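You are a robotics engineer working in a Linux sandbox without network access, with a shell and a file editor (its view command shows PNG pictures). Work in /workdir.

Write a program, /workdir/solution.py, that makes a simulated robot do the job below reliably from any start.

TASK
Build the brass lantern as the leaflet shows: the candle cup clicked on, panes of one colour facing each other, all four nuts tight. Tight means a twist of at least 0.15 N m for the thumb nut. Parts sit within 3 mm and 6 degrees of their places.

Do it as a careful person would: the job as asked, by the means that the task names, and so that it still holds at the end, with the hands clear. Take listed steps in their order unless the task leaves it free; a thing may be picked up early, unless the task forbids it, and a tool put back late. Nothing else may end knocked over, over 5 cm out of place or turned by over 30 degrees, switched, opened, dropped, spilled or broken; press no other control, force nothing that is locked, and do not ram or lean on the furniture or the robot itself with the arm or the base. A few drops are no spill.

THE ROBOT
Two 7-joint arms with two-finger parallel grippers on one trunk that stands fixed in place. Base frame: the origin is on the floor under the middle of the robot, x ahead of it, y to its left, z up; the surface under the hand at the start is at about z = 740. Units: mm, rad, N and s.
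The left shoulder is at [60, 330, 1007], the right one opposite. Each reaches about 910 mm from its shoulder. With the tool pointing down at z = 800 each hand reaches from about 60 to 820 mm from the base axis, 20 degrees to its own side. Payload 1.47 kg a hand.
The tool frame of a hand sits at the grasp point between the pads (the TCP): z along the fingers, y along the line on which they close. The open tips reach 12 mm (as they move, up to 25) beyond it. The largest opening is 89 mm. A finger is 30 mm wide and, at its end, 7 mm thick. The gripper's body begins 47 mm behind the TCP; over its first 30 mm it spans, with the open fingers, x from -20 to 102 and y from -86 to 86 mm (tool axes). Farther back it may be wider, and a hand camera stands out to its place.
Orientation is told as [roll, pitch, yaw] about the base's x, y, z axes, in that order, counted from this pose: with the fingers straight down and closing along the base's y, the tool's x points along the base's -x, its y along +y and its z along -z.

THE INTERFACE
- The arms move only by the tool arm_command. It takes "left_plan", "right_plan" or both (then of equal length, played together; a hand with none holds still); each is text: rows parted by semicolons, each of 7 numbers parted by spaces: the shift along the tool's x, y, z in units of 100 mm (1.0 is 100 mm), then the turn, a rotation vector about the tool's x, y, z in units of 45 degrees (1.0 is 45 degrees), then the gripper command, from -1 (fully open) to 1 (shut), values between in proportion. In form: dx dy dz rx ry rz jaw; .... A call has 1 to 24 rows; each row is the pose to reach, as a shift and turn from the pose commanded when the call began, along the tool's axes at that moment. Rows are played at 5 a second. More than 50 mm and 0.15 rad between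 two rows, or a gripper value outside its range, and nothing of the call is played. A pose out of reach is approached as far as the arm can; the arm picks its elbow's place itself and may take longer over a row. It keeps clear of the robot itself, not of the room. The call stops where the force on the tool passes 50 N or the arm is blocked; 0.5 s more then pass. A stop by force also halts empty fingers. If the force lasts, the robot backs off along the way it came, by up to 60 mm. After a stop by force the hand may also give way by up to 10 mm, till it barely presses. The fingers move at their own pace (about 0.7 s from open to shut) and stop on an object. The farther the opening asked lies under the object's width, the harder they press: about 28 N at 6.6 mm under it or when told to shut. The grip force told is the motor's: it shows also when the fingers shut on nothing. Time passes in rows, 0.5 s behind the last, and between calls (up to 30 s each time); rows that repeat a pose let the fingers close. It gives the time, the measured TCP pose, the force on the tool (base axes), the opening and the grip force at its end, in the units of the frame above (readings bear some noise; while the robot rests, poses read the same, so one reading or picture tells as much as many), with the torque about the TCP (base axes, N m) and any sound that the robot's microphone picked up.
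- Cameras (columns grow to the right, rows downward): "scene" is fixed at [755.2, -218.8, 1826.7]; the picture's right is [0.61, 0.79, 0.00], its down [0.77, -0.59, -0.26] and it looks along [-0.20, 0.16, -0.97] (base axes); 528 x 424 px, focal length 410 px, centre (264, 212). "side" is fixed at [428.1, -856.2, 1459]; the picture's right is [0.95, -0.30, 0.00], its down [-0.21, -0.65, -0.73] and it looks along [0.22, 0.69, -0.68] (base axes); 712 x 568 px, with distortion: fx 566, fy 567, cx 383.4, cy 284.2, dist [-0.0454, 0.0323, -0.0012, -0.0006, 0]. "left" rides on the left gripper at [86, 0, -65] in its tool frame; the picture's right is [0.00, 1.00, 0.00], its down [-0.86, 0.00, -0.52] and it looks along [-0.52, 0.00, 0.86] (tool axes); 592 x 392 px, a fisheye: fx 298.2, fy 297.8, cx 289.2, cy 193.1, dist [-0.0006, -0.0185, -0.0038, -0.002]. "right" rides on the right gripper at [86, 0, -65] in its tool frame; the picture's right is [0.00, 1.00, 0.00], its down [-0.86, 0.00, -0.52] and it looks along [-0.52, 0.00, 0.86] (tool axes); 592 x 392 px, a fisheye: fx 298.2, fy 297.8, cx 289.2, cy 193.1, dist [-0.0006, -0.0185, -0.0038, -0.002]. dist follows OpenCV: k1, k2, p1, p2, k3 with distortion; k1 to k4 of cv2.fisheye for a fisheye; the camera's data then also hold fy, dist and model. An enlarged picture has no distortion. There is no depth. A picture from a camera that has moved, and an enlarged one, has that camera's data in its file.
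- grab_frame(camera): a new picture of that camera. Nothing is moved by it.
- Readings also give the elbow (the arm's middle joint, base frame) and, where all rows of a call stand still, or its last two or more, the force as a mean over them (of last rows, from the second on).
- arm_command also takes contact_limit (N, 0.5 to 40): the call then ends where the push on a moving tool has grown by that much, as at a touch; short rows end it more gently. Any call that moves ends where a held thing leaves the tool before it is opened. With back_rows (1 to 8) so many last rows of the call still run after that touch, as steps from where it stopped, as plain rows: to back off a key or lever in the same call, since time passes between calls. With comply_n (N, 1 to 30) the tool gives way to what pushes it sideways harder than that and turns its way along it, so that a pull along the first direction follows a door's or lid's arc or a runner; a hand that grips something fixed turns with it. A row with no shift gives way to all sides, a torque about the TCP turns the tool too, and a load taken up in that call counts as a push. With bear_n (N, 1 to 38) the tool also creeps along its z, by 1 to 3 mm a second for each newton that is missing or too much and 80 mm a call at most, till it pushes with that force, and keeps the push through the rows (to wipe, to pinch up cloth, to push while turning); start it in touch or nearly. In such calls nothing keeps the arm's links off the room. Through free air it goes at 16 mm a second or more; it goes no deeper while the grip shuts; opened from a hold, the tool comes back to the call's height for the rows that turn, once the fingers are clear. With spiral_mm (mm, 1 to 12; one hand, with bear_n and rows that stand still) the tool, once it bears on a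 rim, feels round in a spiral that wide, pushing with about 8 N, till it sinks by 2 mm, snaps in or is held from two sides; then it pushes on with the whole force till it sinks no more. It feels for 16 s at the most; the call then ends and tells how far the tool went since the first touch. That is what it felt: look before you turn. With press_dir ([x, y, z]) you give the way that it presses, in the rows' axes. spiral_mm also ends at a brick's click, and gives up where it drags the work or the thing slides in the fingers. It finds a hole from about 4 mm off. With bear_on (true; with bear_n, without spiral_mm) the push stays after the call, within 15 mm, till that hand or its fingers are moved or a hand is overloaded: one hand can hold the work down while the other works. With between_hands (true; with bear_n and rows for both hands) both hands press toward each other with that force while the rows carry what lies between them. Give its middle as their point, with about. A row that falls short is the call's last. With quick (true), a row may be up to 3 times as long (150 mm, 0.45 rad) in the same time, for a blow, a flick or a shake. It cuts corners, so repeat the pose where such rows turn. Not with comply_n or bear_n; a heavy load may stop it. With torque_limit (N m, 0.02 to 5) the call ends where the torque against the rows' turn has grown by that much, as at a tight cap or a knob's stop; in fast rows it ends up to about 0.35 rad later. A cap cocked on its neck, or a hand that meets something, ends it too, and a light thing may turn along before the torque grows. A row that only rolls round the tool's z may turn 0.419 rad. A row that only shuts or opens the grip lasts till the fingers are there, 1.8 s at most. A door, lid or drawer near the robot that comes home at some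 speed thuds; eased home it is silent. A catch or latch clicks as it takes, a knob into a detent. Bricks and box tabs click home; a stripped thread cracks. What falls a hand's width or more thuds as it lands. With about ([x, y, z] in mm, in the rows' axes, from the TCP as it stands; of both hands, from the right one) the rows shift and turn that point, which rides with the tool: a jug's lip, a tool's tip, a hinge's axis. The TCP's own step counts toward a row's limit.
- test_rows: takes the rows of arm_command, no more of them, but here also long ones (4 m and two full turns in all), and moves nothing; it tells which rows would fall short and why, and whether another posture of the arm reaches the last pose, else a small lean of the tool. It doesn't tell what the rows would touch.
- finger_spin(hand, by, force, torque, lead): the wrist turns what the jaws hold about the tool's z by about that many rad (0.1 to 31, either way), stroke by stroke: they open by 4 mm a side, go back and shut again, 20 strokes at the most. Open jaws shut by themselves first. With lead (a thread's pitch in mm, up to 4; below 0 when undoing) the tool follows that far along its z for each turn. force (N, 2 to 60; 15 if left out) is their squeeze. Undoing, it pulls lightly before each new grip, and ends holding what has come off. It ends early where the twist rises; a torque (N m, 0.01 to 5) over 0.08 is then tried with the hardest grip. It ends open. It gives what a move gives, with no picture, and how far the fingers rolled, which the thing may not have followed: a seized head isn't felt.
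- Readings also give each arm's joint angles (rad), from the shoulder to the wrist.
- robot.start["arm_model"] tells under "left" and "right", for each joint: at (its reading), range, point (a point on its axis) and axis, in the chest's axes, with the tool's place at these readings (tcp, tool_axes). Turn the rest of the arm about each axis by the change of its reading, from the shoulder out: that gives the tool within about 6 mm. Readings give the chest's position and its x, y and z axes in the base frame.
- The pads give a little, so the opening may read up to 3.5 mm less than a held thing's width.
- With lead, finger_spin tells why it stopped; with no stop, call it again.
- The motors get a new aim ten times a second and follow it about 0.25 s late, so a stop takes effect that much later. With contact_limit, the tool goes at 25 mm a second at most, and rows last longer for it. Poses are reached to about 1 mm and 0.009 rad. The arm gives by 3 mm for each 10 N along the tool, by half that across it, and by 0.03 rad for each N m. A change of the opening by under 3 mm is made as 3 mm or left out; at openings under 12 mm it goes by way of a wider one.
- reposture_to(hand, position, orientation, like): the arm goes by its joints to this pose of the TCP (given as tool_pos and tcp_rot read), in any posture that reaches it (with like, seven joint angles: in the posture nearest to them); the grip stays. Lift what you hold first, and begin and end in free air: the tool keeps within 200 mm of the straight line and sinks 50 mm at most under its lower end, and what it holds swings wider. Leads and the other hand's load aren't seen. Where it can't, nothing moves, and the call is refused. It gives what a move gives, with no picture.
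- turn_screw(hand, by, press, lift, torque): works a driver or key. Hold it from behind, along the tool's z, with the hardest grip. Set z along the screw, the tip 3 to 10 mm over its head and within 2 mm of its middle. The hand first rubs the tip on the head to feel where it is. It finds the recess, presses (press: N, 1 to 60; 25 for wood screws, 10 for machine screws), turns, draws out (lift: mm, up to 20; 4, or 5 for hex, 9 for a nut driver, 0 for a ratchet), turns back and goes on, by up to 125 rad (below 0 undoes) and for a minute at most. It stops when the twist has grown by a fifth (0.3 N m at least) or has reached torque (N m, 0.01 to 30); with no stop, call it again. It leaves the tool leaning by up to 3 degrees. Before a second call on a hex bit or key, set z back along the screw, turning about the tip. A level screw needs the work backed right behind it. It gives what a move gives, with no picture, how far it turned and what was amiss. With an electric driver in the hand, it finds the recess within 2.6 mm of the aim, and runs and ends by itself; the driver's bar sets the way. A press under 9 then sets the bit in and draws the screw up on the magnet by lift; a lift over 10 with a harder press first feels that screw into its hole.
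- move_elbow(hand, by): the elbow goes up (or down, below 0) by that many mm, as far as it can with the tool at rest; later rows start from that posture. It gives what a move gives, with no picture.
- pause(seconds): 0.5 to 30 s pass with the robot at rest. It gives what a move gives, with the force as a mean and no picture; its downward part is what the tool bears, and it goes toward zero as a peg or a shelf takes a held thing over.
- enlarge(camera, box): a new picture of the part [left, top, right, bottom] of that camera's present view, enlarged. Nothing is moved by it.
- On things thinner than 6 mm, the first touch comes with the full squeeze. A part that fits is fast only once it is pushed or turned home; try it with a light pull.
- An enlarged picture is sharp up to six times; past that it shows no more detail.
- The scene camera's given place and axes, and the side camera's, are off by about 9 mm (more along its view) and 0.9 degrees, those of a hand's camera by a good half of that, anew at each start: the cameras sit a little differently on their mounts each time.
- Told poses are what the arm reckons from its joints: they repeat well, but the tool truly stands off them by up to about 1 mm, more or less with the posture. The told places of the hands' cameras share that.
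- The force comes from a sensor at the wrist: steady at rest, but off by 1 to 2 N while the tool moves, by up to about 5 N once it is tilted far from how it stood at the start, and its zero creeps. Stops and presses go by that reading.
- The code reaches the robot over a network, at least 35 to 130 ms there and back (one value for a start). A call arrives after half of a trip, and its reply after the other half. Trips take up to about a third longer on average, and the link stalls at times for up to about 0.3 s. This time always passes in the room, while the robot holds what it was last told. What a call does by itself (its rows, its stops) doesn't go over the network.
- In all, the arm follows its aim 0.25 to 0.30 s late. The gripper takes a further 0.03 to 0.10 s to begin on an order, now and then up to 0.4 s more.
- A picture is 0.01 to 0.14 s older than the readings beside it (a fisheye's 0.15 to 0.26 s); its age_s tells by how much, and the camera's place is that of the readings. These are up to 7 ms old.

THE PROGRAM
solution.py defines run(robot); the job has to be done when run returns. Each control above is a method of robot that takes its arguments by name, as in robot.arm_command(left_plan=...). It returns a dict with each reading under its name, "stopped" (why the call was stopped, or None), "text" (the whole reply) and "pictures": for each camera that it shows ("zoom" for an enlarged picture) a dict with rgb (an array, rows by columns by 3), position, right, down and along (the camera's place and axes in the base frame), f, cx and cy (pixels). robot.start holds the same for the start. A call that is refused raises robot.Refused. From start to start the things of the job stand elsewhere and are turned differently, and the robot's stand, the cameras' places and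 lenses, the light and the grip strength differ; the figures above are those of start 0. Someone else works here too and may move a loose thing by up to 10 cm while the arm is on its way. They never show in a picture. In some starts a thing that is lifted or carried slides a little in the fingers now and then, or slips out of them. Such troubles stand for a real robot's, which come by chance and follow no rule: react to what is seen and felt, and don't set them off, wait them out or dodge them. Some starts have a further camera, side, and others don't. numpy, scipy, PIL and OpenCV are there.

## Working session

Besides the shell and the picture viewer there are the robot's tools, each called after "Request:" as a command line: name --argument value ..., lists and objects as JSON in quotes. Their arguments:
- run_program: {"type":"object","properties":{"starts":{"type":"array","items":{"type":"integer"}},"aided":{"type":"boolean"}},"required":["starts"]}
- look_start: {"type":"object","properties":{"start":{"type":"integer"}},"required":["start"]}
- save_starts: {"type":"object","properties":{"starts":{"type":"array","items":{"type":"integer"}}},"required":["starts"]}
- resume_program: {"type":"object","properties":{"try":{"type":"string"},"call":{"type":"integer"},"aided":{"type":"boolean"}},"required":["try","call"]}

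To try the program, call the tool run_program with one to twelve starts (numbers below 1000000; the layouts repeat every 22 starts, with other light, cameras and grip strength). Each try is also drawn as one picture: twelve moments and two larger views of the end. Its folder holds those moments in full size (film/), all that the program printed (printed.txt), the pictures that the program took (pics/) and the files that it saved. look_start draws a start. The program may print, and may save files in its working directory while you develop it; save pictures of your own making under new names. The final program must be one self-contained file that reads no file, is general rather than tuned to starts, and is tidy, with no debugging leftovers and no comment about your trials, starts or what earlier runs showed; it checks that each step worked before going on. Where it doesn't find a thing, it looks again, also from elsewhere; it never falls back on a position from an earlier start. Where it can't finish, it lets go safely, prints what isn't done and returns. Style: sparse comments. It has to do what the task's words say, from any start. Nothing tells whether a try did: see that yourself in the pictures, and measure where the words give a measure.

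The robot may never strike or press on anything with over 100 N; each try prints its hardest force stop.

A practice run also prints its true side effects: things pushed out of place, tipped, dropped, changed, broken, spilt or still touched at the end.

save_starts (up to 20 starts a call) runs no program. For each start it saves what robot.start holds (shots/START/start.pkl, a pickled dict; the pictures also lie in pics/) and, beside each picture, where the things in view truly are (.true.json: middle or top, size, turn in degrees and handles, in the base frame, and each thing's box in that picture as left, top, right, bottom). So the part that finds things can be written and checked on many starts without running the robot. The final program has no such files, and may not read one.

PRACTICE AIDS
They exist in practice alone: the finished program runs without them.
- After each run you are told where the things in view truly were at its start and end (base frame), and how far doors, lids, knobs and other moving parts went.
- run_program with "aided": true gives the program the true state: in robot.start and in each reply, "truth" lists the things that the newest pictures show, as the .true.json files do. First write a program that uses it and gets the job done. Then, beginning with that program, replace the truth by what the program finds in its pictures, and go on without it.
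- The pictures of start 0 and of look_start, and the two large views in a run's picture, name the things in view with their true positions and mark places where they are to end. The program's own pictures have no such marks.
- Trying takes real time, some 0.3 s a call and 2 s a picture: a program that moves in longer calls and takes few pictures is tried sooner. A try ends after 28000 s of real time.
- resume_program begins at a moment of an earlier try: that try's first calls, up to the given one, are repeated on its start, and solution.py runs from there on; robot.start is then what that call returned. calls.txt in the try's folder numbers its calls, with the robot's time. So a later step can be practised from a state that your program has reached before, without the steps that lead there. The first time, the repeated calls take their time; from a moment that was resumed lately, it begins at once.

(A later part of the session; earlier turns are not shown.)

```bash
cd /workdir; head -c 28000 src/h_job.py
```

```text
# ---------------------------------------------------------------- the job

# The height over the table of each part's underside where it meets the lantern, and where it ends.
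HEIGHTS = {
    "cup": (33, FLOOR_Z), "candle": (51, 36), "post": (ROD_TOP_Z, FLOOR_Z), "panel": (POST_TOP_Z, FLOOR_Z),
    "pane": (POST_TOP_Z, FLOOR_Z + 36), "roof": (ROD_TOP_Z, POST_TOP_Z), "nut": (ROD_TOP_Z, ROOF_TOP_Z),
}
OVER_RODS = ROD_TOP_Z + 14
SIDES = [turn(Z, k * np.pi / 2) @ shift(y=50) for k in range(4)]
Step = namedtuple("Step", "kind colour place")
STEPS = ([Step("cup", "brass", np.eye(4)), Step("candle", "white", np.eye(4))]
         + [Step("post", "dark", shift(*rod)) for rod in RODS]
         + [Step("panel", "brass", side) for side in SIDES]
         + [Step("pane", colour, side) for colour, side in zip(("blue", "orange") * 2, SIDES)]
         + [Step("roof", "brass", np.eye(4))]
         + [Step("nut", "brass", shift(*rod)) for rod in RODS])
NUDGES = [(0, 0), (0, 0), (1.3, 0), (-1.3, 0), (0, 1.3), (0, -1.3)]
PITCH, TWIST = 1.0, 0.3
# With a safe grip on a panel the hand would meet the candle. So it slides this far alone, or its pane pushes it home.
PANEL_GAP = 8


def seats_of(step):
    return alike(step.kind, shift(z=HEIGHTS[step.kind][1]) @ step.place)


def fills(part, step):
    return part.kind == step.kind and part.seat is not None and norm((part.seat - step.place)[:2, 3]) < 1


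class Builder:
    def __init__(self, robot):
        self.robot, self.readings = robot, dict(robot.start)
        self.hands = [Hand(robot, name, self.readings) for name in ("left", "right")]
        self.parts, self.refuted, self.tries, self.misses = [], [], 0, 0
        self.outline = self.places = self.margins = self.site = None

    def loose(self, kind, colour=None):
        return [part for part in self.parts
                if part.kind == kind and part.seat is None and colour in (None, part.colour)]

    @property
    def foot(self):
        return self.loose("foot")[0]

    @property
    def built(self):
        return [part for part in self.parts if part.seat is not None]

    @property
    def undone(self):
        return [step for step in STEPS if not any(part.home and fills(part, step) for part in self.built)]

    @property
    def due(self):
        """The steps of the leaflet's first unfinished stage; their order is free."""
        undone = self.undone
        return [step for step in undone if step.kind == undone[0].kind]

    @property
    def slots(self):
        return [rack.pose @ shift(x, y, BOARD - TABLE) @ turn(Z, np.pi / 2) for rack in self.loose("rack") for x, y in HOLDERS]

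    @property
    def carrier(self):
        return next((hand for hand in self.hands if hand.load), None)

    def other(self, hand):
        return self.hands[hand is self.hands[0]]

    def besides(self, *parts):
        return [part for part in self.parts if part not in parts]

    # ------------------------------------------------------------ moving about

    def room(self, hand, T):
        others = self.besides(hand.load)
        gap = clearance(gripper_shape(round(max(hand.width, hand.opening))), T, others)
        return min(gap, clearance(hand.load.shape, T @ hand.in_hand, others)) if hand.load else gap

    def lifted(self, hand, T, level):
        """The pose raised till nothing of the hand or its load is under the level."""
        points = [apply(T, gripper_shape(round(hand.opening)).corners)]
        if hand.load:
            points.append(apply(T @ hand.in_hand, hand.load.shape.corners))
        return hand.within_reach(shift(z=max(level - np.vstack(points)[:, 2].min(), 0)) @ T)

    def on_own_side(self, hand, T):
        beyond = (self.foot.pose[1, 3] - apply(T, [(0, 0, 0), (0, 0, -247)])[:, 1]) * hand.side
        return beyond.max() < 90

    def park(self, hand):
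        if hand.role != "parked":
            self.travel(hand, tool_pose((350, 440 * hand.side, 1020), 0.5 * hand.side), "parked")

    def travel(self, hand, goal, role="working"):
        """Only one hand works over the table at a time."""
        other = self.other(hand)
        if role == "working" and not (other.role == "watching" and self.on_own_side(hand, goal)):
            self.park(other)
        hand.role = role
        if hand.wound(role == "working"):
            high = self.lifted(hand, hand.aim, 1000)
            if high[2, 3] > hand.aim[2, 3] + 10:
                self.check(hand, hand.move(high))
            self.check(hand, hand.unwind())
        self.check(hand, hand.move(*self.route(hand, goal), still=2))

    def route(self, hand, goal):
        """Poses that lead to the goal clear of all that is known. A load is carried no higher than it need be."""
        poses, heights = [hand.aim, *hand.path([goal], 35, 0.11)], []
        for T in poses:
            if hand.load and T is not poses[0] and T is not poses[-1]:
                T = shift(z=min(hand.aim[2, 3], goal[2, 3]) - T[2, 3]) @ T
            for level in range(800 if self.parts else 920, 1000, 20):
                high = self.lifted(hand, T, level)
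                if self.room(hand, high) > 13:
                    break
            heights.append(high[2, 3])
        heights = np.minimum(np.maximum.accumulate(heights), np.maximum.accumulate(heights[::-1])[::-1])
        poses = [hand.within_reach(shift(z=height - T[2, 3]) @ T) for T, height in zip(poses, maximum_filter1d(heights, 3))]
        return [T for T in poses if min(norm(T - hand.aim), norm(T - goal)) > 0.05] + [goal]

    def check(self, hand, stopped=None):
        part = hand.load
        if part:
            if stopped:
                hand.grip(0)
            part.pose = hand.pose @ hand.in_hand
            if hand.opening < 0.3 * hand.grasp.width:
                hand.load = None
                raise Mishap(f"the {part.kind} slipped out of the fingers", part)
        if stopped:
            raise Mishap(f"the {hand.name} hand was stopped: {stopped}")

    def feel(self, hand, goal, slow=(0,), force=4):
        """A straight move that ends at a touch; it goes slowly round the given distances from its end.

        Tells how far short of the goal the touch was."""
        way = goal[:3, 3] - hand.aim[:3, 3]
        left, poses = norm(way), []
        while left > 0 or not poses:
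            ahead = min([left - mark - 5 for mark in slow if left > mark - 4] + [40])
            left = max(left - max(ahead, 2.5), 0)
            poses.append(frame(goal[:3, 3] - unit(way) * left, goal[:3, :3]))
        hand.play(poses[:24], contact_limit=force)
        self.check(hand)
        return (goal[:3, 3] - hand.pose[:3, 3]) @ unit(way)

    def sink(self, hand, level, slow, force):
        return self.feel(hand, shift(z=level - hand.aim[2, 3]) @ hand.aim, slow, force)

    def withdraw(self, hand):
        """Straight up, till the hand and its load are clear of the lantern and of what else is near."""
        near = [part.corners[:, 2].max() for part in self.besides(hand.load)
                if norm((part.middle - hand.aim[:3, 3])[:2]) < part.shape.radius + 20]
        goal = self.lifted(hand, hand.aim, max(near + [BOARD + 20]) + 14)
        if norm(goal - hand.aim) > 1:
            self.check(hand, hand.move(goal, stride=20 if hand.load else 30, still=2))

    # ------------------------------------------------------------ looking

    def look_from(self, hand, T, detail=None):
        for _ in range(10):
            T = hand.within_reach(T)
            if not self.parts or self.room(hand, T) > 25:
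                break
            T = shift(z=20) @ T
        self.travel(hand, T)
        return hand.picture(detail, 15)

    def tour(self, hand, turned=0):
        return [self.look_from(hand, viewpoint(at, swing + turned, raised)) for at, swing, raised in VIEWPOINTS[hand.name]]

    def look_round(self, point, swings=(-100, -35, 35, 100), detail=None):
        hand = self.carrier or min(self.hands, key=lambda hand: norm(point - hand.shoulder) - 80 * (hand.role == "working"))
        hand.width = hand.width if hand.load else WIDEST
        bearing = hand.bearing(frame(point)) / DEG
        return [self.look_from(hand, viewpoint(point, bearing + swing, 20 - abs(swing) / 7, 270), detail) for swing in swings]

    def lacking(self, kind, colour):
        return STOCK[kind, colour] - sum((part.kind, part.colour) == (kind, colour) for part in self.parts)

    def missing(self):
        return [Part(*sort) for sort in STOCK if self.lacking(*sort)]

    def take_stock(self):
        views = []
        for hand in self.hands:
            own = self.tour(hand)
            hand.mount = calibrate(own, hand.lens)
            for view in own:
                view.pose = view.told @ hand.mount
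            hand.table = table_colour(own)
            for view in own:
                view.table = hand.table
            views += own
        survey = Survey(views, WORK_AREA)
        self.outline = survey.table_outline()
        self.register(survey)
        self.places, self.margins = survey.table_top(self.outline, self.parts)
        self.search(views)

    def register(self, survey, after_mishap=False):
        """Forgets the loose parts that the survey doesn't show in their places, and finds the missing ones."""
        for part in self.besides(self.carrier and self.carrier.load, *self.built):
            views = survey.showing(part.middle, 420)
            if len(views) < 2:
                continue
            if part.kind == "foot":
                self.find_lantern(survey)
            elif not self.refit(part, views, (2.5, 1.5, 1), 0.3):
                self.parts.remove(part)
        doubtful = []
        for sample in self.missing():
            count = self.lacking(sample.kind, sample.colour)
            found = survey.find(sample, count + (sample.kind in LOOKALIKES), self.parts, self.outline)
            if after_mishap and sample.kind in HEIGHTS:
                former = [part for part in self.refuted[-1:] if part.kind == sample.kind]
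                found += survey.tumbled(sample, found[:3] + former, self.parts, self.outline)
                found += self.on_lantern(sample, survey.showing(self.foot.middle))
            elif sample.kind not in LOOKALIKES:
                self.admit([part for part in found if part.score > 0.55])
            doubtful += [part for part in found if part.tint(survey.showing(part.middle), self.parts) > 0.25]
        for _ in range(12):
            doubtful = sorted(filter(self.wanted, doubtful), key=lambda part: -part.score)
            if doubtful:
                rivals = [part for part in doubtful if norm(part.middle - doubtful[0].middle) < doubtful[0].shape.radius]
                doubtful = [part for part in doubtful if part not in rivals]
                self.admit(self.inspect(rivals))

    def inspect(self, rivals):
        """The sightings of one place that enlarged pictures bear out; one that has led to a mishap counts for less."""
        views = self.look_round(rivals[0].middle, (-70, 0, 70), np.vstack([part.corners for part in rivals]))
        for part in rivals:
            self.refit(part, views, (2.5, 1.5, 1, 0.6), 0)
            part.score *= np.interp(part.tint(views, self.parts), (0.1, 0.6), (0, 1))
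            part.score -= 0.04 * (part.propped + sum(norm(old.middle - part.middle) < 5 for old in self.refuted))
        return [part for part in rivals if part.score > 0.35]

    def on_lantern(self, sample, views):
        """Brass parts in a seat or lying on the foot or the roof, where their colour doesn't give them away."""
        if sample.colour != "brass" or len(views) < 3:
            return []
        lantern = self.lantern
        views = [view.ignoring(lantern.shape, lantern.pose) for view in views]
        base = self.foot.pose @ shift(z=ROOF_TOP_Z if sample.kind == "nut" else FLOOR_Z)
        fits = [sample.at(base @ shift(*0.6 * rod) @ pose).fit(views, self.parts, (11, 11, 0.5, 1, 1, 4)).search(3)
                for rod in RODS for pose in rests(sample) if sample.kind != "roof"]
        fits = [sample.at(fit.pose).fit(views, self.parts, (2, 2, 2, 5, 5, 4)).search(2, 600).search(1.2, 400).refine()
                for fit in sorted(fits, key=lambda fit: -fit.score)[:10]]
        fits += [self.seat_fit(sample, seats_of(step)[0], views) for step in self.due if step.kind == sample.kind]
        found = [sample.at(fit.pose) for fit in fits]
        for part, fit in zip(found, fits):
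            part.score, part.propped = fit.score + 0.15, True
        return [part for part in found if part.score > 0.4]

    def wanted(self, part):
        return self.lacking(part.kind, part.colour) and not any(overlap(part, old) for old in self.parts)

    def admit(self, found):
        """Takes in the surest sightings; the cup looks like a nut, but no nut like the cup."""
        for part in filter(self.wanted, sorted(found, key=lambda part: 0.1 * (part.kind == "nut") - part.score)):
            slot = self.slot_of(part)
            if slot is not None:
                part.pose, part.propped = slot, False
            self.parts.append(part)
            if part.propped:
                self.note_seat(part)

    def note_seat(self, part):
        """A part may have fallen into a place of its own."""
        entry, height = HEIGHTS[part.kind]
        for step, pose in product(self.due, part.twins):
            seat = min(seats_of(step), key=lambda seat: norm(rotvec(inv(self.foot.pose @ seat) @ pose)))
            offset = inv(self.foot.pose @ seat) @ pose
            if (step[:2] == (part.kind, part.colour) and norm(offset[:2, 3]) < 3 and norm(rotvec(offset)) < 0.2
                    and offset[2, 3] < entry - height - 3):
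                self.seat(part, seat, pose)

    def seat(self, part, seat, pose):
        rise = (pose - self.foot.pose @ seat)[2, 3]
        part.seat, part.rise = seat, rise * (rise > 2.5 + PANEL_GAP * (part.kind == "panel"))
        part.pose = self.foot.pose @ shift(z=part.rise) @ seat

    def seat_fit(self, part, seat, views):
        """The best fit of the part in the seat, at any height."""
        entry, height = HEIGHTS[part.kind]
        fits = [part.at(self.foot.pose @ shift(z=rise) @ seat).fit(views, self.besides(part), (0.5, 0.5, 1.5, 0.3, 0.3, 1))
                for rise in np.arange(0, entry - height - 2, 4)]
        if fits[0].search(1, 200).refine().score > 0.45 and part.kind != "nut":
            return fits[0]
        return max([fits[0]] + [fit.search(1, 200).refine() for fit in fits[1:]], key=lambda fit: fit.score)

    def seen_in(self, part, seat, views):
        """Whether the views show the part in the seat; notes how far down it is."""
        fit = self.seat_fit(part, seat, views)
        if fit.score > 0.25:
            self.seat(part, seat, fit.pose)
        return fit.score > 0.25

    def slot_of(self, part):
        """The pose in which a sheet that is in a slot of the rack would stand straight."""
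        for slot, pose in product(self.slots, part.twins) if part.kind in SHEETS else ():
            offset = inv(slot) @ pose
            if norm(offset[:3, 3] * [1, 1.6, 1]) < 9 and abs(offset[0, 0]) > 0.98 and offset[2, 2] > 0.97:
                return slot @ turn(Z, np.pi * (offset[0, 0] < 0))
        return None

    def search(self, views):
        """Looks over the whole table again, from other places, while parts are missing."""
        for turned in (25, -25):
            if self.missing() and not self.carrier:
                views = views[-11:] + [view for hand in self.hands for view in self.tour(hand, turned)]
                self.register(Survey(views, WORK_AREA), bool(self.loose("foot")))
        if self.missing():
            self.refuted = []

    def refit(self, part, views, reaches, least):
        """Corrects a loose part's pose, if the views show it near there."""
        slot, others = self.slot_of(part), self.besides(part)
        if slot is not None:
            seen = part.at(slot).fit(views, others, (1, 0.4, 0.4, 4, 0.3, 0.3), slot @ shift(z=7))
            seen.search(reaches[0]).refine(reaches[1:])
        elif part.propped:
            seen = part.fit(views, others, (2, 2, 1.5, 2, 2, 2)).search(reaches[0]).refine(reaches[1:])
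            seen.score -= 0.03 * max(sunk(part.at(seen.pose), others) - 2.5, 0)
        else:
            rolled = [part.at(frame(part.middle) @ pose) for pose in rests(part)] if part.kind in LOOKALIKES else []
            seen = likeliest([part.at(part.pose), *rolled], views, others, reaches)
        part.score, part.pose = seen.score, seen.pose if seen.score > least else part.pose
        return seen.score > least

    def sight_rack(self, view, slot):
        """Measures the rack's place near a slot; tells by how much it was off."""
        rack = self.loose("rack")[0]
        fit = rack.fit([view], self.parts, (2, 2, 0.3, 0.05, 0.05, 0.5), frame(slot[:3, 3])).search(1.5).refine()
        if fit.score < 0.25:
            raise Mishap("the rack is not where it was", rack)
        change, rack.pose = fit.pose @ inv(rack.pose), fit.pose
        return change

    def sight(self, hand, part):
        """Brings a part's pose up to date from a close picture."""
        if part.seat is not None:
            return self.sight_lantern(hand.picture(self.foot.corners))
        slot = self.slot_of(part)
        view = hand.picture(part.corners, 22 if slot is None else 45)
        if slot is not None:
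            part.pose = self.sight_rack(view, slot) @ slot
        if not self.refit(part, [view], (2, 1.3, 0.8, 0.5), 0.4 if slot is None else 0.25):
            raise Mishap(f"the {part.kind} is not where it was", part)
        if part.kind == "candle" and self.wick_sign(view, part.flipped) > self.wick_sign(view, part.pose):
            part.pose = part.flipped

    def wick_sign(self, view, pose):
        """Over 0 if the view shows a wick on a candle in that pose, under 0 if it shows that there is none."""
        fit = Part("wick", "white", pose).fit([view], self.parts, (0.5, 0.5, 0.5, 0, 0, 0)).search(0.6, 400)
        return sum(e.agreement(0.1).sum() - 0.2 * len(e.index) for e, _ in fit.edges(100))

    def sight_thread(self, hand, seat):
        """The roof has play on the rods, so a nut is aimed by its own rod."""
        rod = Part("thread", "brass", self.foot.pose @ shift(*seat[:2, 3]))
        fit = rod.fit([hand.picture(rod.corners, 25)], self.parts, (1.2, 1.2, 0.3, 0, 0, 0)).search(1).refine()
        if fit.score > 0.25:
            self.foot.pose = fit.pose @ shift(*-seat[:2, 3])

    @property
    def lantern(self):
        shape = merged([(self.foot.shape, np.eye(4))] + [(part.shape, shift(z=part.rise) @ part.seat) for part in self.built])
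        return Part("lantern", "brass", upright(self.foot.pose, 100), shape)

    def lantern_in(self, views):
        """The foot's pose as the views show it, with all that is on it."""
        fit = self.lantern.fit(views, self.besides(self.foot, *self.built), (2.5, 2.5, 1.2, 0.3, 0.3, 1.5))
        if fit.search(2).refine().score < 0.3:
            raise Mishap("the lantern is not where it was", self.foot)
        return fit.pose

    def sight_lantern(self, *views):
        self.foot.pose = self.lantern_in(views)
        for part in self.built:
            part.pose = self.foot.pose @ shift(z=part.rise) @ part.seat

    def find_lantern(self, survey):
        try:
            self.sight_lantern(*survey.showing(self.foot.middle))
        except Mishap:
            for found in survey.find(self.lantern, 1, self.besides(self.foot, *self.built), self.outline):
                turned = heading(found.pose[:3, 0]) - heading(self.foot.pose[:3, 0])
                self.foot.pose = found.pose @ turn(Z, wrap(turned, np.pi / 2) - turned)
                self.sight_lantern(*survey.showing(self.foot.middle))

    def tied(self, view):
        """The view, shifted so that it shows the lantern where another view did."""
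        view.pose = self.foot.pose @ inv(self.lantern_in([view])) @ view.pose
        return view

    def sight_load(self, views, hand):
        """Measures how the part lies in the fingers."""
        part, tool = hand.load, views[0].tool
        part.pose = tool @ hand.in_hand
        near, far = (part.fit(views, self.built, spread, tool @ shift(z=12)).search(spread[0]).search(1.5).refine()
                     for spread in ((1.5, 0.15, 3, 0.3, 1.5, 0.4), (5, 0.2, 8, 0.5, 6, 0.6)))
        fit = far if far.score > near.score + 0.05 else near
        if fit.score < 0.2:
            raise Mishap(f"the {part.kind} is not seen in the fingers")
        part.pose, hand.grasp = fit.pose, hand.grasp._replace(pose=inv(fit.pose) @ tool)

    def second_view(self, hand, points):
        """The other hand's view of the lantern, from across the first hand's line of sight."""
        other = self.other(hand)
        poses = lookouts(other, self.foot.pose)
        along = abs(unit(((poses @ LENS)[:, :3, 3] - self.foot.middle) * [1, 1, 0]) @ hand.aim[:3, 0])
        away = norm(poses[:, :3, 3] - other.aim[:3, 3], axis=1)
        spines = [apply(T, np.outer(np.arange(0, 301, 50), -Z)) for T in (hand.aim, *poses)]
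        apart = np.array([cdist(spines[0], spine).min() for spine in spines[1:]])
        best = (other.strain(poses) + 2 * np.maximum(along - 0.75, 0) + np.minimum(away, 30) / 200
                + np.maximum(240 - apart, 0) / 40).argmin()
        if away[best] > 20:
            self.travel(other, poses[best], "watching")
        view = other.picture(points)
        view.fingers.append((gripper_shape(round(hand.opening)), hand.pose))
        return view

    # ------------------------------------------------------------ picking and placing

    def easiest(self, part, targets, rises, by=None, obstacles=None, **wishes):
        """The (hand, grasp, target) that takes the part to one of the targets most easily, or None."""
        ways, first, by = [], part.pose, by or self.hands
        for hand, part.pose in [(hand, first) for hand in self.hands if hand.load is part] or product(by, part.twins):
            way = hand in by and plan(hand, part, targets, rises, obstacles or self.parts, tries=self.tries, **wishes)
            if way:
                ways.append((way[0] + 0.1 * (hand.role != "working"), part.pose, (hand, *way[1:])))
        _, part.pose, way = min(ways, key=lambda way: way[0], default=(0, first, None))
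        return way

    def take(self, part, choose):
        """Grips the part by the grasp that choose gives; tells the hand and the part's target."""
        for _ in range(3):
            way = choose()
            if not way:
                raise NoWay(f"no grasp suits the {part.kind}", part)
            hand, grasp, target = way
            if hand.load:
                return hand, target
            hand.width = grasp.opening
            self.travel(hand, part.gripped @ grasp.pose @ shift(z=-HOVER))
            self.sight(hand, part)
            goal = part.gripped @ grasp.pose
            change = inv(hand.aim) @ goal @ shift(z=-HOVER)
            if norm(change[:3, 3]) < 12 and norm(rotvec(change)) < 0.17 and approach_room(grasp.opening, goal, self.parts) > 1.5:
                break
        else:
            raise Mishap(f"the {part.kind}'s pose is unclear", part)
        self.close_in(hand, part, grasp)
        return hand, target

    def close_in(self, hand, part, grasp):
        goal, hand.tare = part.gripped @ grasp.pose, hand.read("force")[2]
        self.check(hand, hand.move(goal @ shift(z=-40)))
        if self.feel(hand, goal, (0, 20)) > 4:
            hand.move(goal @ shift(z=-HOVER))
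            raise Mishap(f"the fingers met something beside the {part.kind}", part)
        if part.kind in SHEETS and grasp.width > 5:
            grasp = self.reach_round_edges(hand, part, grasp)
        if not max(0.55 * grasp.width, grasp.width - 3.5) < hand.grip(0) < grasp.width + 1.8:
            hand.grip(grasp.opening)
            hand.move(goal @ shift(z=-HOVER))
            raise Mishap(f"the fingers missed the {part.kind}", part)
        hand.load, part.seat, part.propped = part, None, False
        hand.grasp = Grasp(grasp.pose, hand.opening, released(grasp.width, grasp.opening))

    def reach_round_edges(self, hand, part, grasp):
        """Feels for what a flat sheet lies on, so that the fingertips just skim it as they shut."""
        growth = shift(z=tip_depth(grasp.width) - tip_depth(grasp.opening))
        inward = part.pose[:3, 1] * np.sign(part.pose[:3, 1] @ hand.aim[:3, 2])
        self.feel(hand, frame(7 * inward) @ hand.aim @ growth, (0, 8), 3)
        hand.move(frame(-0.2 * inward) @ hand.pose @ inv(growth))
        return grasp._replace(pose=inv(part.pose) @ hand.pose)

    def lift(self, hand):
        """Raises the load off the ground; if it is too heavy, it has caught on something and is put back."""
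        part, start = hand.load, hand.aim
        if part.corners[:, 2].min() < BOARD + LIFT - 10:
            self.check(hand, hand.move(shift(z=LIFT) @ start, stride=15))
            if hand.tare - hand.read("force")[2] > (6.5 if part.kind == "roof" else 4):
                self.feel(hand, start, (0, 10), 10)
                self.let_go(hand)
                raise Mishap(f"the {part.kind} is caught on something", part)

    def let_go(self, hand):
        self.check(hand)
        hand.load = None
        hand.grip(hand.grasp.opening)
        self.withdraw(hand)

    def free_room(self, part, heights):
        """How far each place on the table is from the other parts that stand higher than it."""
        points = np.vstack([apply(other.pose, other.shape.hull) for other in self.besides(part)])
        room = np.zeros(len(heights))
        for height in np.unique(heights):
            tree = cKDTree(points[points[:, 2] > height + 5, :2])
            room[heights == height] = tree.query(self.places[heights == height, :2])[0]
        return room

    def discomfort(self, part, hands):
        """How badly each place on the table suits the part, and whether it is flat, free and in reach."""
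        heights = ground(self.places, self.parts)
        size = part.shape.radius + 10
        flat = np.all([ground(self.places + step, self.parts) == heights for step in polygon(size, 0, 8)], 0)
        track = np.linspace(self.foot.pose[:2, 3], self.site, 8)
        room = np.minimum(self.free_room(part, heights), cKDTree(track).query(self.places[:, :2])[0] - 95)
        far = np.min([norm((self.places - hand.shoulder)[:, :2], axis=1) for hand in hands], 0)
        cost = (2 * np.maximum(abs(far - 590) - 50, 0) + norm(self.places - part.middle, axis=1) / 4
                + 3 * np.maximum(size + 50 - room, 0) + 5 * np.maximum(size + 35 - self.margins, 0))
        return cost, flat & (room > min(size, 50)) & (self.margins > min(size, 50)) & (far < 690)

    def spots(self, part, hands):
        """A few places from which one of the hands can take the part."""
        cost, usable = self.discomfort(part, hands)
        found = []
        while len(found) < 5 and usable.any():
            place = self.places[usable][cost[usable].argmin()]
            found.append(np.r_[place[:2], ground([place], self.parts)])
            usable &= norm(self.places - place, axis=1) > 40
        return found

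    def ready(self, part, pose, hands):
        """Whether a hand could reach in over the end of the lying part, as it must to stand it up."""
        axis = pose[:3, 0 if part.kind in SHEETS else 2]
        place = apply(pose, part.shape.middle if part.kind in SHEETS else HOLDS[part.kind][0].place[:3, 3])
        lean, opening = (20, 88) if part.kind in SHEETS else (50, 40)
        picks = [tool_pose(place + 25 * Z, heading(axis) + flip, lean * DEG * np.cross(Z, axis)) for flip in (0, np.pi)]
        return any(min(hand.strain(T) for hand in hands) < 1.5 and clearance(gripper_shape(opening), T, self.besides(part)) > 8
                   for T in picks)

    def havens(self, part, hands):
        """
```

```bash
cd /workdir; tail -c +28001 src/h_job.py
```

```text
Groups of poses, with their costs, in which the part can be left for one of the hands; the best first.

        A sheet that lies flat comes to a hand by way of the other one."""
        if part.kind in SHEETS:
            others = [other for other in self.besides(part) if other.kind not in TRAYS]
            yield [(pose, min(norm(slot[:3, 3] - hand.shoulder) for hand in hands) / 200) for slot in self.slots
                   if clearance(SHAPES["pane"], shift(z=14) @ slot, others) > 6 for pose in alike(part.kind, slot)]
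            hands = [self.other(hand) for hand in hands]
        spots = list(enumerate(self.spots(part, hands)))
        if part.kind not in SHEETS:
            yield [(frame(spot) @ resting(part, 0, yaw), 0.1 * rank) for rank, spot in spots for yaw in range(0, 360, 15)]
        lying = [(frame(spot) @ resting(part, 90, yaw), 0.1 * rank) for rank, spot in spots for yaw in range(0, 360, 20)]
        lying = [(pose, cost + 2 * (not self.ready(part, pose, hands))) for pose, cost in lying]
        for drop in (0, 6):
            yield [(shift(z=drop) @ pose @ turn(Z, roll), cost) for pose, cost in lying for roll in (0, np.pi)]

    def way_aside(self, part, hands, **wishes):
        groups = (zip(*group) for group in self.havens(part, hands) if group)
        return next(filter(None, (self.easiest(part, targets, (28,), extra=costs, **wishes) for targets, costs in groups)), None)

    def set_aside(self, part, hands):
        """Leaves the part where one of the hands can take it anew."""
        hand, target = self.take(part, lambda: self.way_aside(part, hands))
        self.lift(hand)
        self.travel(hand, shift(z=28) @ target @ hand.grasp.pose)
        view = hand.picture(np.vstack([part.corners, part.at(target).corners]), 20)
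        if hand.grasp.width > 5:
            with suppress(Mishap):
                self.sight_load([view], hand)
        slotted = self.slot_of(part.at(target)) is not None
        if slotted:
            target = frame(self.nudge(hand)) @ self.sight_rack(view, target) @ target
        self.check(hand, hand.move(shift(z=20) @ target @ hand.grasp.pose))
        if self.sink(hand, hand.aim[2, 3] - 24, (4, 18), 4 + 3 * slotted) > 11 and self.misses % 4 < 3:
            self.misses += 1
            raise Mishap(f"the {part.kind} met something on its way down")
        self.let_go(hand)
        self.misses = 0

    def way_out(self, part):
        """The (hand, first pose, step) of a push that takes the part to where it can be gripped, or else far."""
        costs, tree = self.discomfort(part, self.hands)[0], cKDTree(self.places[:, :2])
        options = {}
        for hand, first, step, strain in pushes(self.hands, part, self.parts):
            place = tree.query((part.middle + step)[:2])[1]
            option = strain + costs[place] / 100 + 0.2 * self.tries * RANDOM.random(), hand, first, step
            if self.margins[place] > 45 and option[0] < options.get(tuple(step), [np.inf])[0]:
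                options[tuple(step)] = option
        if not options:
            raise Mishap(f"the {part.kind} can't be gripped or pushed", part)
        options = sorted(options.values(), key=lambda option: option[0])[:30]
        for _, hand, first, step in options:
            moved = part.at(frame(step - 12 * unit(step)) @ part.pose)
            if self.easiest(moved, [moved.pose], (), obstacles=[moved, *self.besides(part)]):
                return hand, first, step
        return min(options, key=lambda option: option[0] - norm(option[3]) / 30)[1:]

    def shove(self, part):
        """Pushes a part that the fingers can't get round."""
        hand, first, step = self.way_out(part)
        hand.width = 0
        self.travel(hand, shift(z=40) @ first)
        if self.feel(hand, first, (0, 15), 3) < 6:
            hand.move(frame(0.6 * Z) @ hand.aim, frame(step + 6 * unit(step) + 0.6 * Z) @ hand.aim, stride=10, contact_limit=3)
        self.withdraw(hand)
        raise Mishap(f"the {part.kind} had to be pushed free", part)

    def nudge(self, hand):
        """A small level shift, another one after each miss."""
        return hand.aim[:3, :2] @ NUDGES[self.misses % len(NUDGES)] * [1, 1, 0]

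    # ------------------------------------------------------------ building

    def secure_nuts(self):
        """Moves the nuts that lie on the brink of the board, from where they could roll off the table."""
        self.put_down()
        for nut in sorted(self.loose("nut"), key=lambda nut: nut.middle[0]):
            under = ground(nut.middle + polygon(14, 0, 8), self.parts)
            if np.ptp(under) > 0 and nut.middle[2] > TABLE + 17 and nut.pose[2, 2] < 0.95:
                with suppress(NoWay):
                    self.set_aside(nut, self.hands)

    def choose_site(self):
        """The place for the foot that both arms reach best."""
        far = np.max([norm((self.places - hand.shoulder)[:, :2], axis=1) for hand in self.hands], 0)
        room = self.free_room(self.foot, self.places[:, 2]) * (ground(self.places, self.parts) == TABLE)
        cost = far + 10 * np.maximum(82 - self.margins, 0) + 12 * np.maximum(110 - room, 0)
        self.site = self.places[cost.argmin(), :2]

    def fetch_foot(self):
        """Slides the foot to its site by a rod."""
        foot = self.foot
        for _ in range(4):
            way = np.r_[self.site - foot.pose[:2, 3], 0]
            if norm(way) < 15:
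                return
            rod = max(RODS, key=lambda rod: foot.pose[:3, :2] @ rod @ way)
            lead = foot.pose[:3, :2] @ rod
            angle = wrap(heading(lead) - heading(way))
            swung = 2 * np.arctan(np.tan(angle / 2) * np.exp(-norm(way) / 200)) - angle
            pull = frame(way + rot(Z * swung) @ lead - lead)
            options = []
            for hand, quarter, pitch in product(self.hands, range(4), (0, 10, 20, 30)):
                grasp = tool_pose((*rod, 124), quarter * np.pi / 2) @ turn(Y, pitch * DEG) @ shift(z=-12)
                T = foot.pose @ grasp
                cost = sum(hand.strain(P) for P in (T, T @ shift(z=-80), pull @ T)) + 0.1 * (hand.role != "working")
                options.append((cost, hand, grasp))
            _, hand, grasp = min(options, key=lambda option: option[0])
            hand.width = 30
            self.travel(hand, foot.pose @ grasp @ shift(z=-75))
            self.sight_lantern(hand.picture(foot.corners))
            self.check(hand, hand.move(foot.pose @ grasp @ shift(z=-55)))
            if self.feel(hand, foot.pose @ grasp, ()) > 4 or not 5 < hand.grip(0) < 9:
                raise Mishap("the fingers missed the rod", foot)
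            stopped = hand.move(shift(z=1) @ pull @ hand.aim, stride=14)
            hand.grip(30)
            pivot = hand.pose @ inv(grasp) @ shift(*rod, 124)
            self.check(hand, hand.move(hand.aim @ shift(z=-75), still=2))
            view = hand.picture()
            guesses = [foot.at(shift(*pivot[:2, 3], TABLE) @ turn(Z, heading(foot.pose[:3, 0]) + extra * DEG) @ shift(*-rod))
                       for extra in range(-50, 51, 4)]
            foot.pose = likeliest(guesses, [view], self.besides(foot), (3, 2, 1)).pose
            self.sight_lantern(view)
            self.check(hand, stopped)

    def height_over(self, part, seat):
        """How far over the seat the part is; infinite if it isn't in line with it."""
        offset = inv(self.foot.pose @ seat) @ part.pose
        return offset[2, 3] if norm(offset[:2, 3]) < 3 and offset[2, 2] > 0.99 else np.inf

    def measure(self, hand):
        """Measures the lantern and the load over it, from two sides."""
        part = hand.load
        points = np.vstack([part.corners, self.foot.corners])
        own, second = hand.picture(points, 12), self.second_view(hand, points)
        if part.kind == "roof":
            # The roof hides the lantern from its own hand, so it is the roof that ties the views together.
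            self.sight_load([own], hand)
            seen = part.fit([second], self.built, (2, 2, 2, 0.3, 0.3, 0.3)).search(2).refine().pose
            second.pose = part.pose @ inv(seen) @ second.pose
            self.sight_lantern(own, second)
        else:
            self.sight_lantern(own)
            self.sight_load([own, self.tied(second)], hand)

    def line_up(self, hand, seat, depth):
        """Brings the load to just over the mouth of its seat."""
        def over(rise):
            return self.foot.pose @ shift(z=rise) @ seat @ hand.grasp.pose

        self.travel(hand, over(OVER_RODS - seat[2, 3]))
        self.measure(hand)
        if seat[2, 3] + depth < POST_TOP_Z:
            self.check(hand, hand.move(over(OVER_RODS - seat[2, 3]), still=0))
            self.check(hand, hand.move(over(depth + 14), contact_limit=4, still=2))
            self.sight_lantern(hand.picture(self.foot.corners[self.foot.corners[:, 2] < TABLE + 40], 12))
        elif hand.load.kind == "nut":
            self.sight_thread(hand, seat)
        self.check(hand, hand.move(frame(self.nudge(hand)) @ over(depth + 7), stride=20))

    def thread(self, hand, seat, depth):
        """Starts a sheet into its grooves. A corner that catches turns it almost unfelt, so it is looked at."""
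        self.sink(hand, hand.aim[2, 3] - 18, (4, 11), 7)
        self.measure(hand)
        corners = apply(inv(self.foot.pose @ seat) @ hand.load.pose, [(-42.5, 0, 0), (42.5, 0, 0)])
        if corners[:, 2].max() > depth - 3 or np.ptp(corners[:, 2]) > 5 or self.height_over(hand.load, seat) > depth:
            self.misses += 1
            raise Mishap(f"the {hand.load.kind} didn't enter its grooves")

    def lower(self, hand, seat, depth):
        """Lowers the load into its seat, whose mouth is depth over it."""
        home, kind = hand.pose[2, 3] - (hand.load.pose - self.foot.pose @ seat)[2, 3], hand.load.kind
        first = {"panel": PANEL_GAP, "nut": 5, "candle": 2}.get(kind, 4)
        for _ in range(4):
            short = first + self.sink(hand, home + first, (depth - first,), 20 if kind == "candle" else 12)
            if not first + 3 < short < depth - 4 or kind == "nut":
                break
            hand.move(frame(0.15 * hand.read("force") * [1, 1, 0] + 2 * Z) @ hand.aim, still=0)
        if short > depth - 4:
            self.misses += 1
            raise Mishap(f"the {kind} didn't go in")
        if kind != "panel" and short < 6:
            self.sink(hand, home - 5, (0, 8), 5)

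    def click_on(self, hand):
        for force in (30, 38):
            hand.play([shift(z=-2 * k) @ hand.aim for k in range(1, 16)], contact_limit=force)
            if "snap" in self.readings["text"] or self.feel(hand, shift(z=7) @ hand.aim, (0, 5), 3) > 2:
                return
        raise Mishap("the cup didn't click on")

    def screw_down(self, hand, seat):
        lowest = (self.foot.pose @ seat)[2, 3] + 34
        hand.load, hand.width = None, hand.grasp.opening
        for _ in range(7):
            if hand.aim[2, 3] < lowest and hand.opening > hand.grasp.width + 4:
                self.check(hand, hand.move(shift(z=lowest + 2 - hand.aim[2, 3]) @ hand.aim))
            if "twist" in (hand.act("finger_spin", by=16, lead=PITCH, torque=TWIST)["stopped"] or ""):
                return True
        return False

    def confirm(self, hand, part, seat):
        """Looks whether the part is in its seat, and how far down."""
        points = np.vstack([part.corners, self.foot.corners])
        views = [] if part.kind == "roof" else [hand.picture(points, 12)]
        return self.seen_in(part, seat, [self.tied(view) for view in views + [self.second_view(hand, points)]])

    def candidates(self):
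        """The parts that could go in next, the most urgent first."""
        begun = [part for part in self.built if not part.home]
        if self.carrier or begun:
            return [self.carrier.load] if self.carrier else begun
        wanted = {step[:2] for step in self.due}
        if not any(self.loose(*sort) for sort in wanted):
            self.search([])
        return sorted((part for sort in wanted for part in self.loose(*sort)), key=lambda part: (
            not part.propped, self.slot_of(part) is None, min(norm(part.middle - hand.shoulder) for hand in self.hands)))

    def way_in(self, part, seats, **wishes):
        """The (hand, grasp, seat) that takes the part into one of the seats, or None."""
        gap = PANEL_GAP * (part.kind == "panel")
        base = self.foot.pose @ shift(z=gap)
        way = self.easiest(part, [base @ seat for seat in seats], (OVER_RODS - seats[0][2, 3] - gap,),
                           allowed=from_above if part.kind == "nut" else lambda poses: poses[:, 2, 2] < -0.7, **wishes)
        return way and (way[0], way[1], inv(base) @ way[2])

    def offer(self, giver, tool, seats):
        """The giver's load at that tool pose, and the grasp by which the other hand could take it to a seat."""
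        sheet = giver.load.at(tool @ giver.in_hand)
        fingers = [Part("hand", None, tool @ shift(x), gripper_shape(round(giver.grasp.width + 8))) for x in (-3, 3)]
        way = self.way_in(sheet, seats, by=[self.other(giver)], obstacles=[sheet, *fingers, *self.besides(giver.load)])
        return way and (sheet.pose, way[1])

    def hand_over(self, part, seats, takers):
        """Takes a sheet by an end and passes it to the other hand, which grips it by a long edge."""
        giver, _ = self.take(part, lambda: self.way_aside(part, takers, by=[self.other(hand) for hand in takers], allowed=by_an_end))
        self.lift(giver)
        taker = self.other(giver)
        free = (T for T in meetings(giver, taker, self.foot.pose[:2, 3]) if self.room(giver, T) > 25)
        meeting = next((T for T in islice(free, 0, 120, 6) if self.offer(giver, T, seats)), None)
        if meeting is None:
            raise NoWay(f"the hands can't meet over the {part.kind}")
        self.travel(giver, meeting)
        self.sight_load([giver.picture(part.corners, 20)], giver)
        offer = self.offer(giver, giver.pose, seats)
        if not offer:
            raise NoWay(f"the {part.kind} has shifted in the fingers")
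        pose, grasp = offer
        taker.width = grasp.opening
        self.travel(taker, pose @ grasp.pose @ shift(z=-75), "taking")
        self.check(giver)
        part.pose, taker.role = pose, "working"
        self.close_in(taker, part, grasp)
        giver.load = None
        giver.grip(giver.grasp.width + 8)
        self.check(giver, giver.move(giver.aim @ shift(z=-50)))

    def fetch(self, part, seats):
        """Takes the part by a grasp that lets it go into its seat, after a change of grasp if need be."""
        for _ in range(3):
            try:
                return self.take(part, lambda: self.way_in(part, seats))
            except NoWay:
                if part.seat is not None:
                    raise
            top = self.foot.pose @ tool_pose((*seats[0][:2, 3], OVER_RODS + 2 * part.shape.middle[2] + 10), 0)
            hands = sorted(self.hands, key=lambda hand: -hand.posture(top)[0])
            hands = hands if hands[1].posture(top)[0] > 15 else hands[:1]
            if part.kind in SHEETS:
                with suppress(NoWay):
                    self.hand_over(part, seats, hands)
                    continue
            self.set_aside(part, hands)
        return self.take(part, lambda: self.way_in(part, seats))

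    def put_in(self, part, seats):
        """Takes the part into its seat as far as one grasp allows; tells whether it is home."""
        kind, depth = part.kind, HEIGHTS[part.kind][0] - seats[0][2, 3]
        begun = part.seat is not None
        hand, seat = self.fetch(part, [part.seat] if begun else seats)
        if not begun:
            self.lift(hand)
            self.line_up(hand, seat, depth)
            if kind in SHEETS:
                self.thread(hand, seat, depth)
        self.lower(hand, seat, depth)
        if kind == "cup":
            self.click_on(hand)
        part.fast = kind != "nut" or self.screw_down(hand, seat)
        self.let_go(hand)
        if not self.confirm(hand, part, seat):
            raise Mishap(f"the {kind} is not in its place", part)
        return part.home

    def fit_next(self):
        parts = self.candidates()
        for part in parts:
            step = next(step for step in self.due if step.colour == part.colour and (part.seat is None or fills(part, step)))
            try:
                if not any(self.put_in(part, seats_of(step)) for _ in range(2)):
                    raise Mishap(f"the {part.kind} is not home")
                return
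            except NoWay:
                if self.carrier or part.seat is not None:
                    raise
        if not parts:
            raise Mishap(f"no {self.due[0].kind} is to be found")
        self.shove(parts[self.tries % len(parts)])

    def recover(self, mishap):
        for hand in sorted(self.hands, key=lambda hand: hand.role == "working"):
            if hand.role == "watching" and self.tries > 2:
                self.park(hand)
            if hand.role == "working":
                if not hand.load and hand.width == 0:
                    hand.grip(hand.grasp.opening if hand.grasp else 30)
                self.withdraw(hand)
        part = mishap.part
        if part:
            views = self.look_round(part.middle)
            if part.kind in HEIGHTS and part in self.besides(self.carrier and self.carrier.load):
                if part.seat is None or not self.seen_in(part, part.seat, views):
                    self.parts.remove(part)
                    self.refuted.append(part)
            self.register(Survey(views, WORK_AREA), True)
            if self.lacking(part.kind, part.colour):
                self.search(views)
        if self.tries % 8 == 7:
            self.put_down()

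    def persist(self, step, *arguments):
        """Does the step, and tries again after each mishap."""
        trouble, self.misses = None, 0
        for self.tries in range(20):
            try:
                if trouble:
                    self.recover(trouble)
                return step(*arguments)
            except Mishap as mishap:
                trouble = mishap
        raise trouble

    def build(self):
        self.take_stock()
        if not self.loose("foot"):
            raise Mishap("the foot is not to be found")
        self.choose_site()
        self.persist(self.secure_nuts)
        self.persist(self.fetch_foot)
        while self.undone:
            self.persist(self.fit_next)

    def put_down(self):
        if self.carrier:
            self.set_aside(self.carrier.load, self.hands)

    def stand_clear(self):
        for hand in sorted(self.hands, key=lambda hand: hand.role != "working"):
            self.park(hand)


def from_above(poses):
    return (poses[:, 2, 2] < -0.998) & (poses[:, 2, 3] > 31) & (abs(poses[:, :2, 3]).max(1) < 2.5)


def by_an_end(poses):
    return abs(poses[:, 0] @ (0, 0, 20, 1)) > 18


def run(robot):
    builder = Builder(robot)
    for stage in (builder.build, lambda: builder.persist(builder.put_down), lambda: builder.persist(builder.stand_clear)):
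        try:
            stage()
        except (Mishap, robot.Refused) as trouble:
            print(f"Gave up: {trouble}.")
    left = [step.kind for step in builder.undone]
    print(f"Not fitted: {', '.join(left)}." if left else "The lantern is built.")
```

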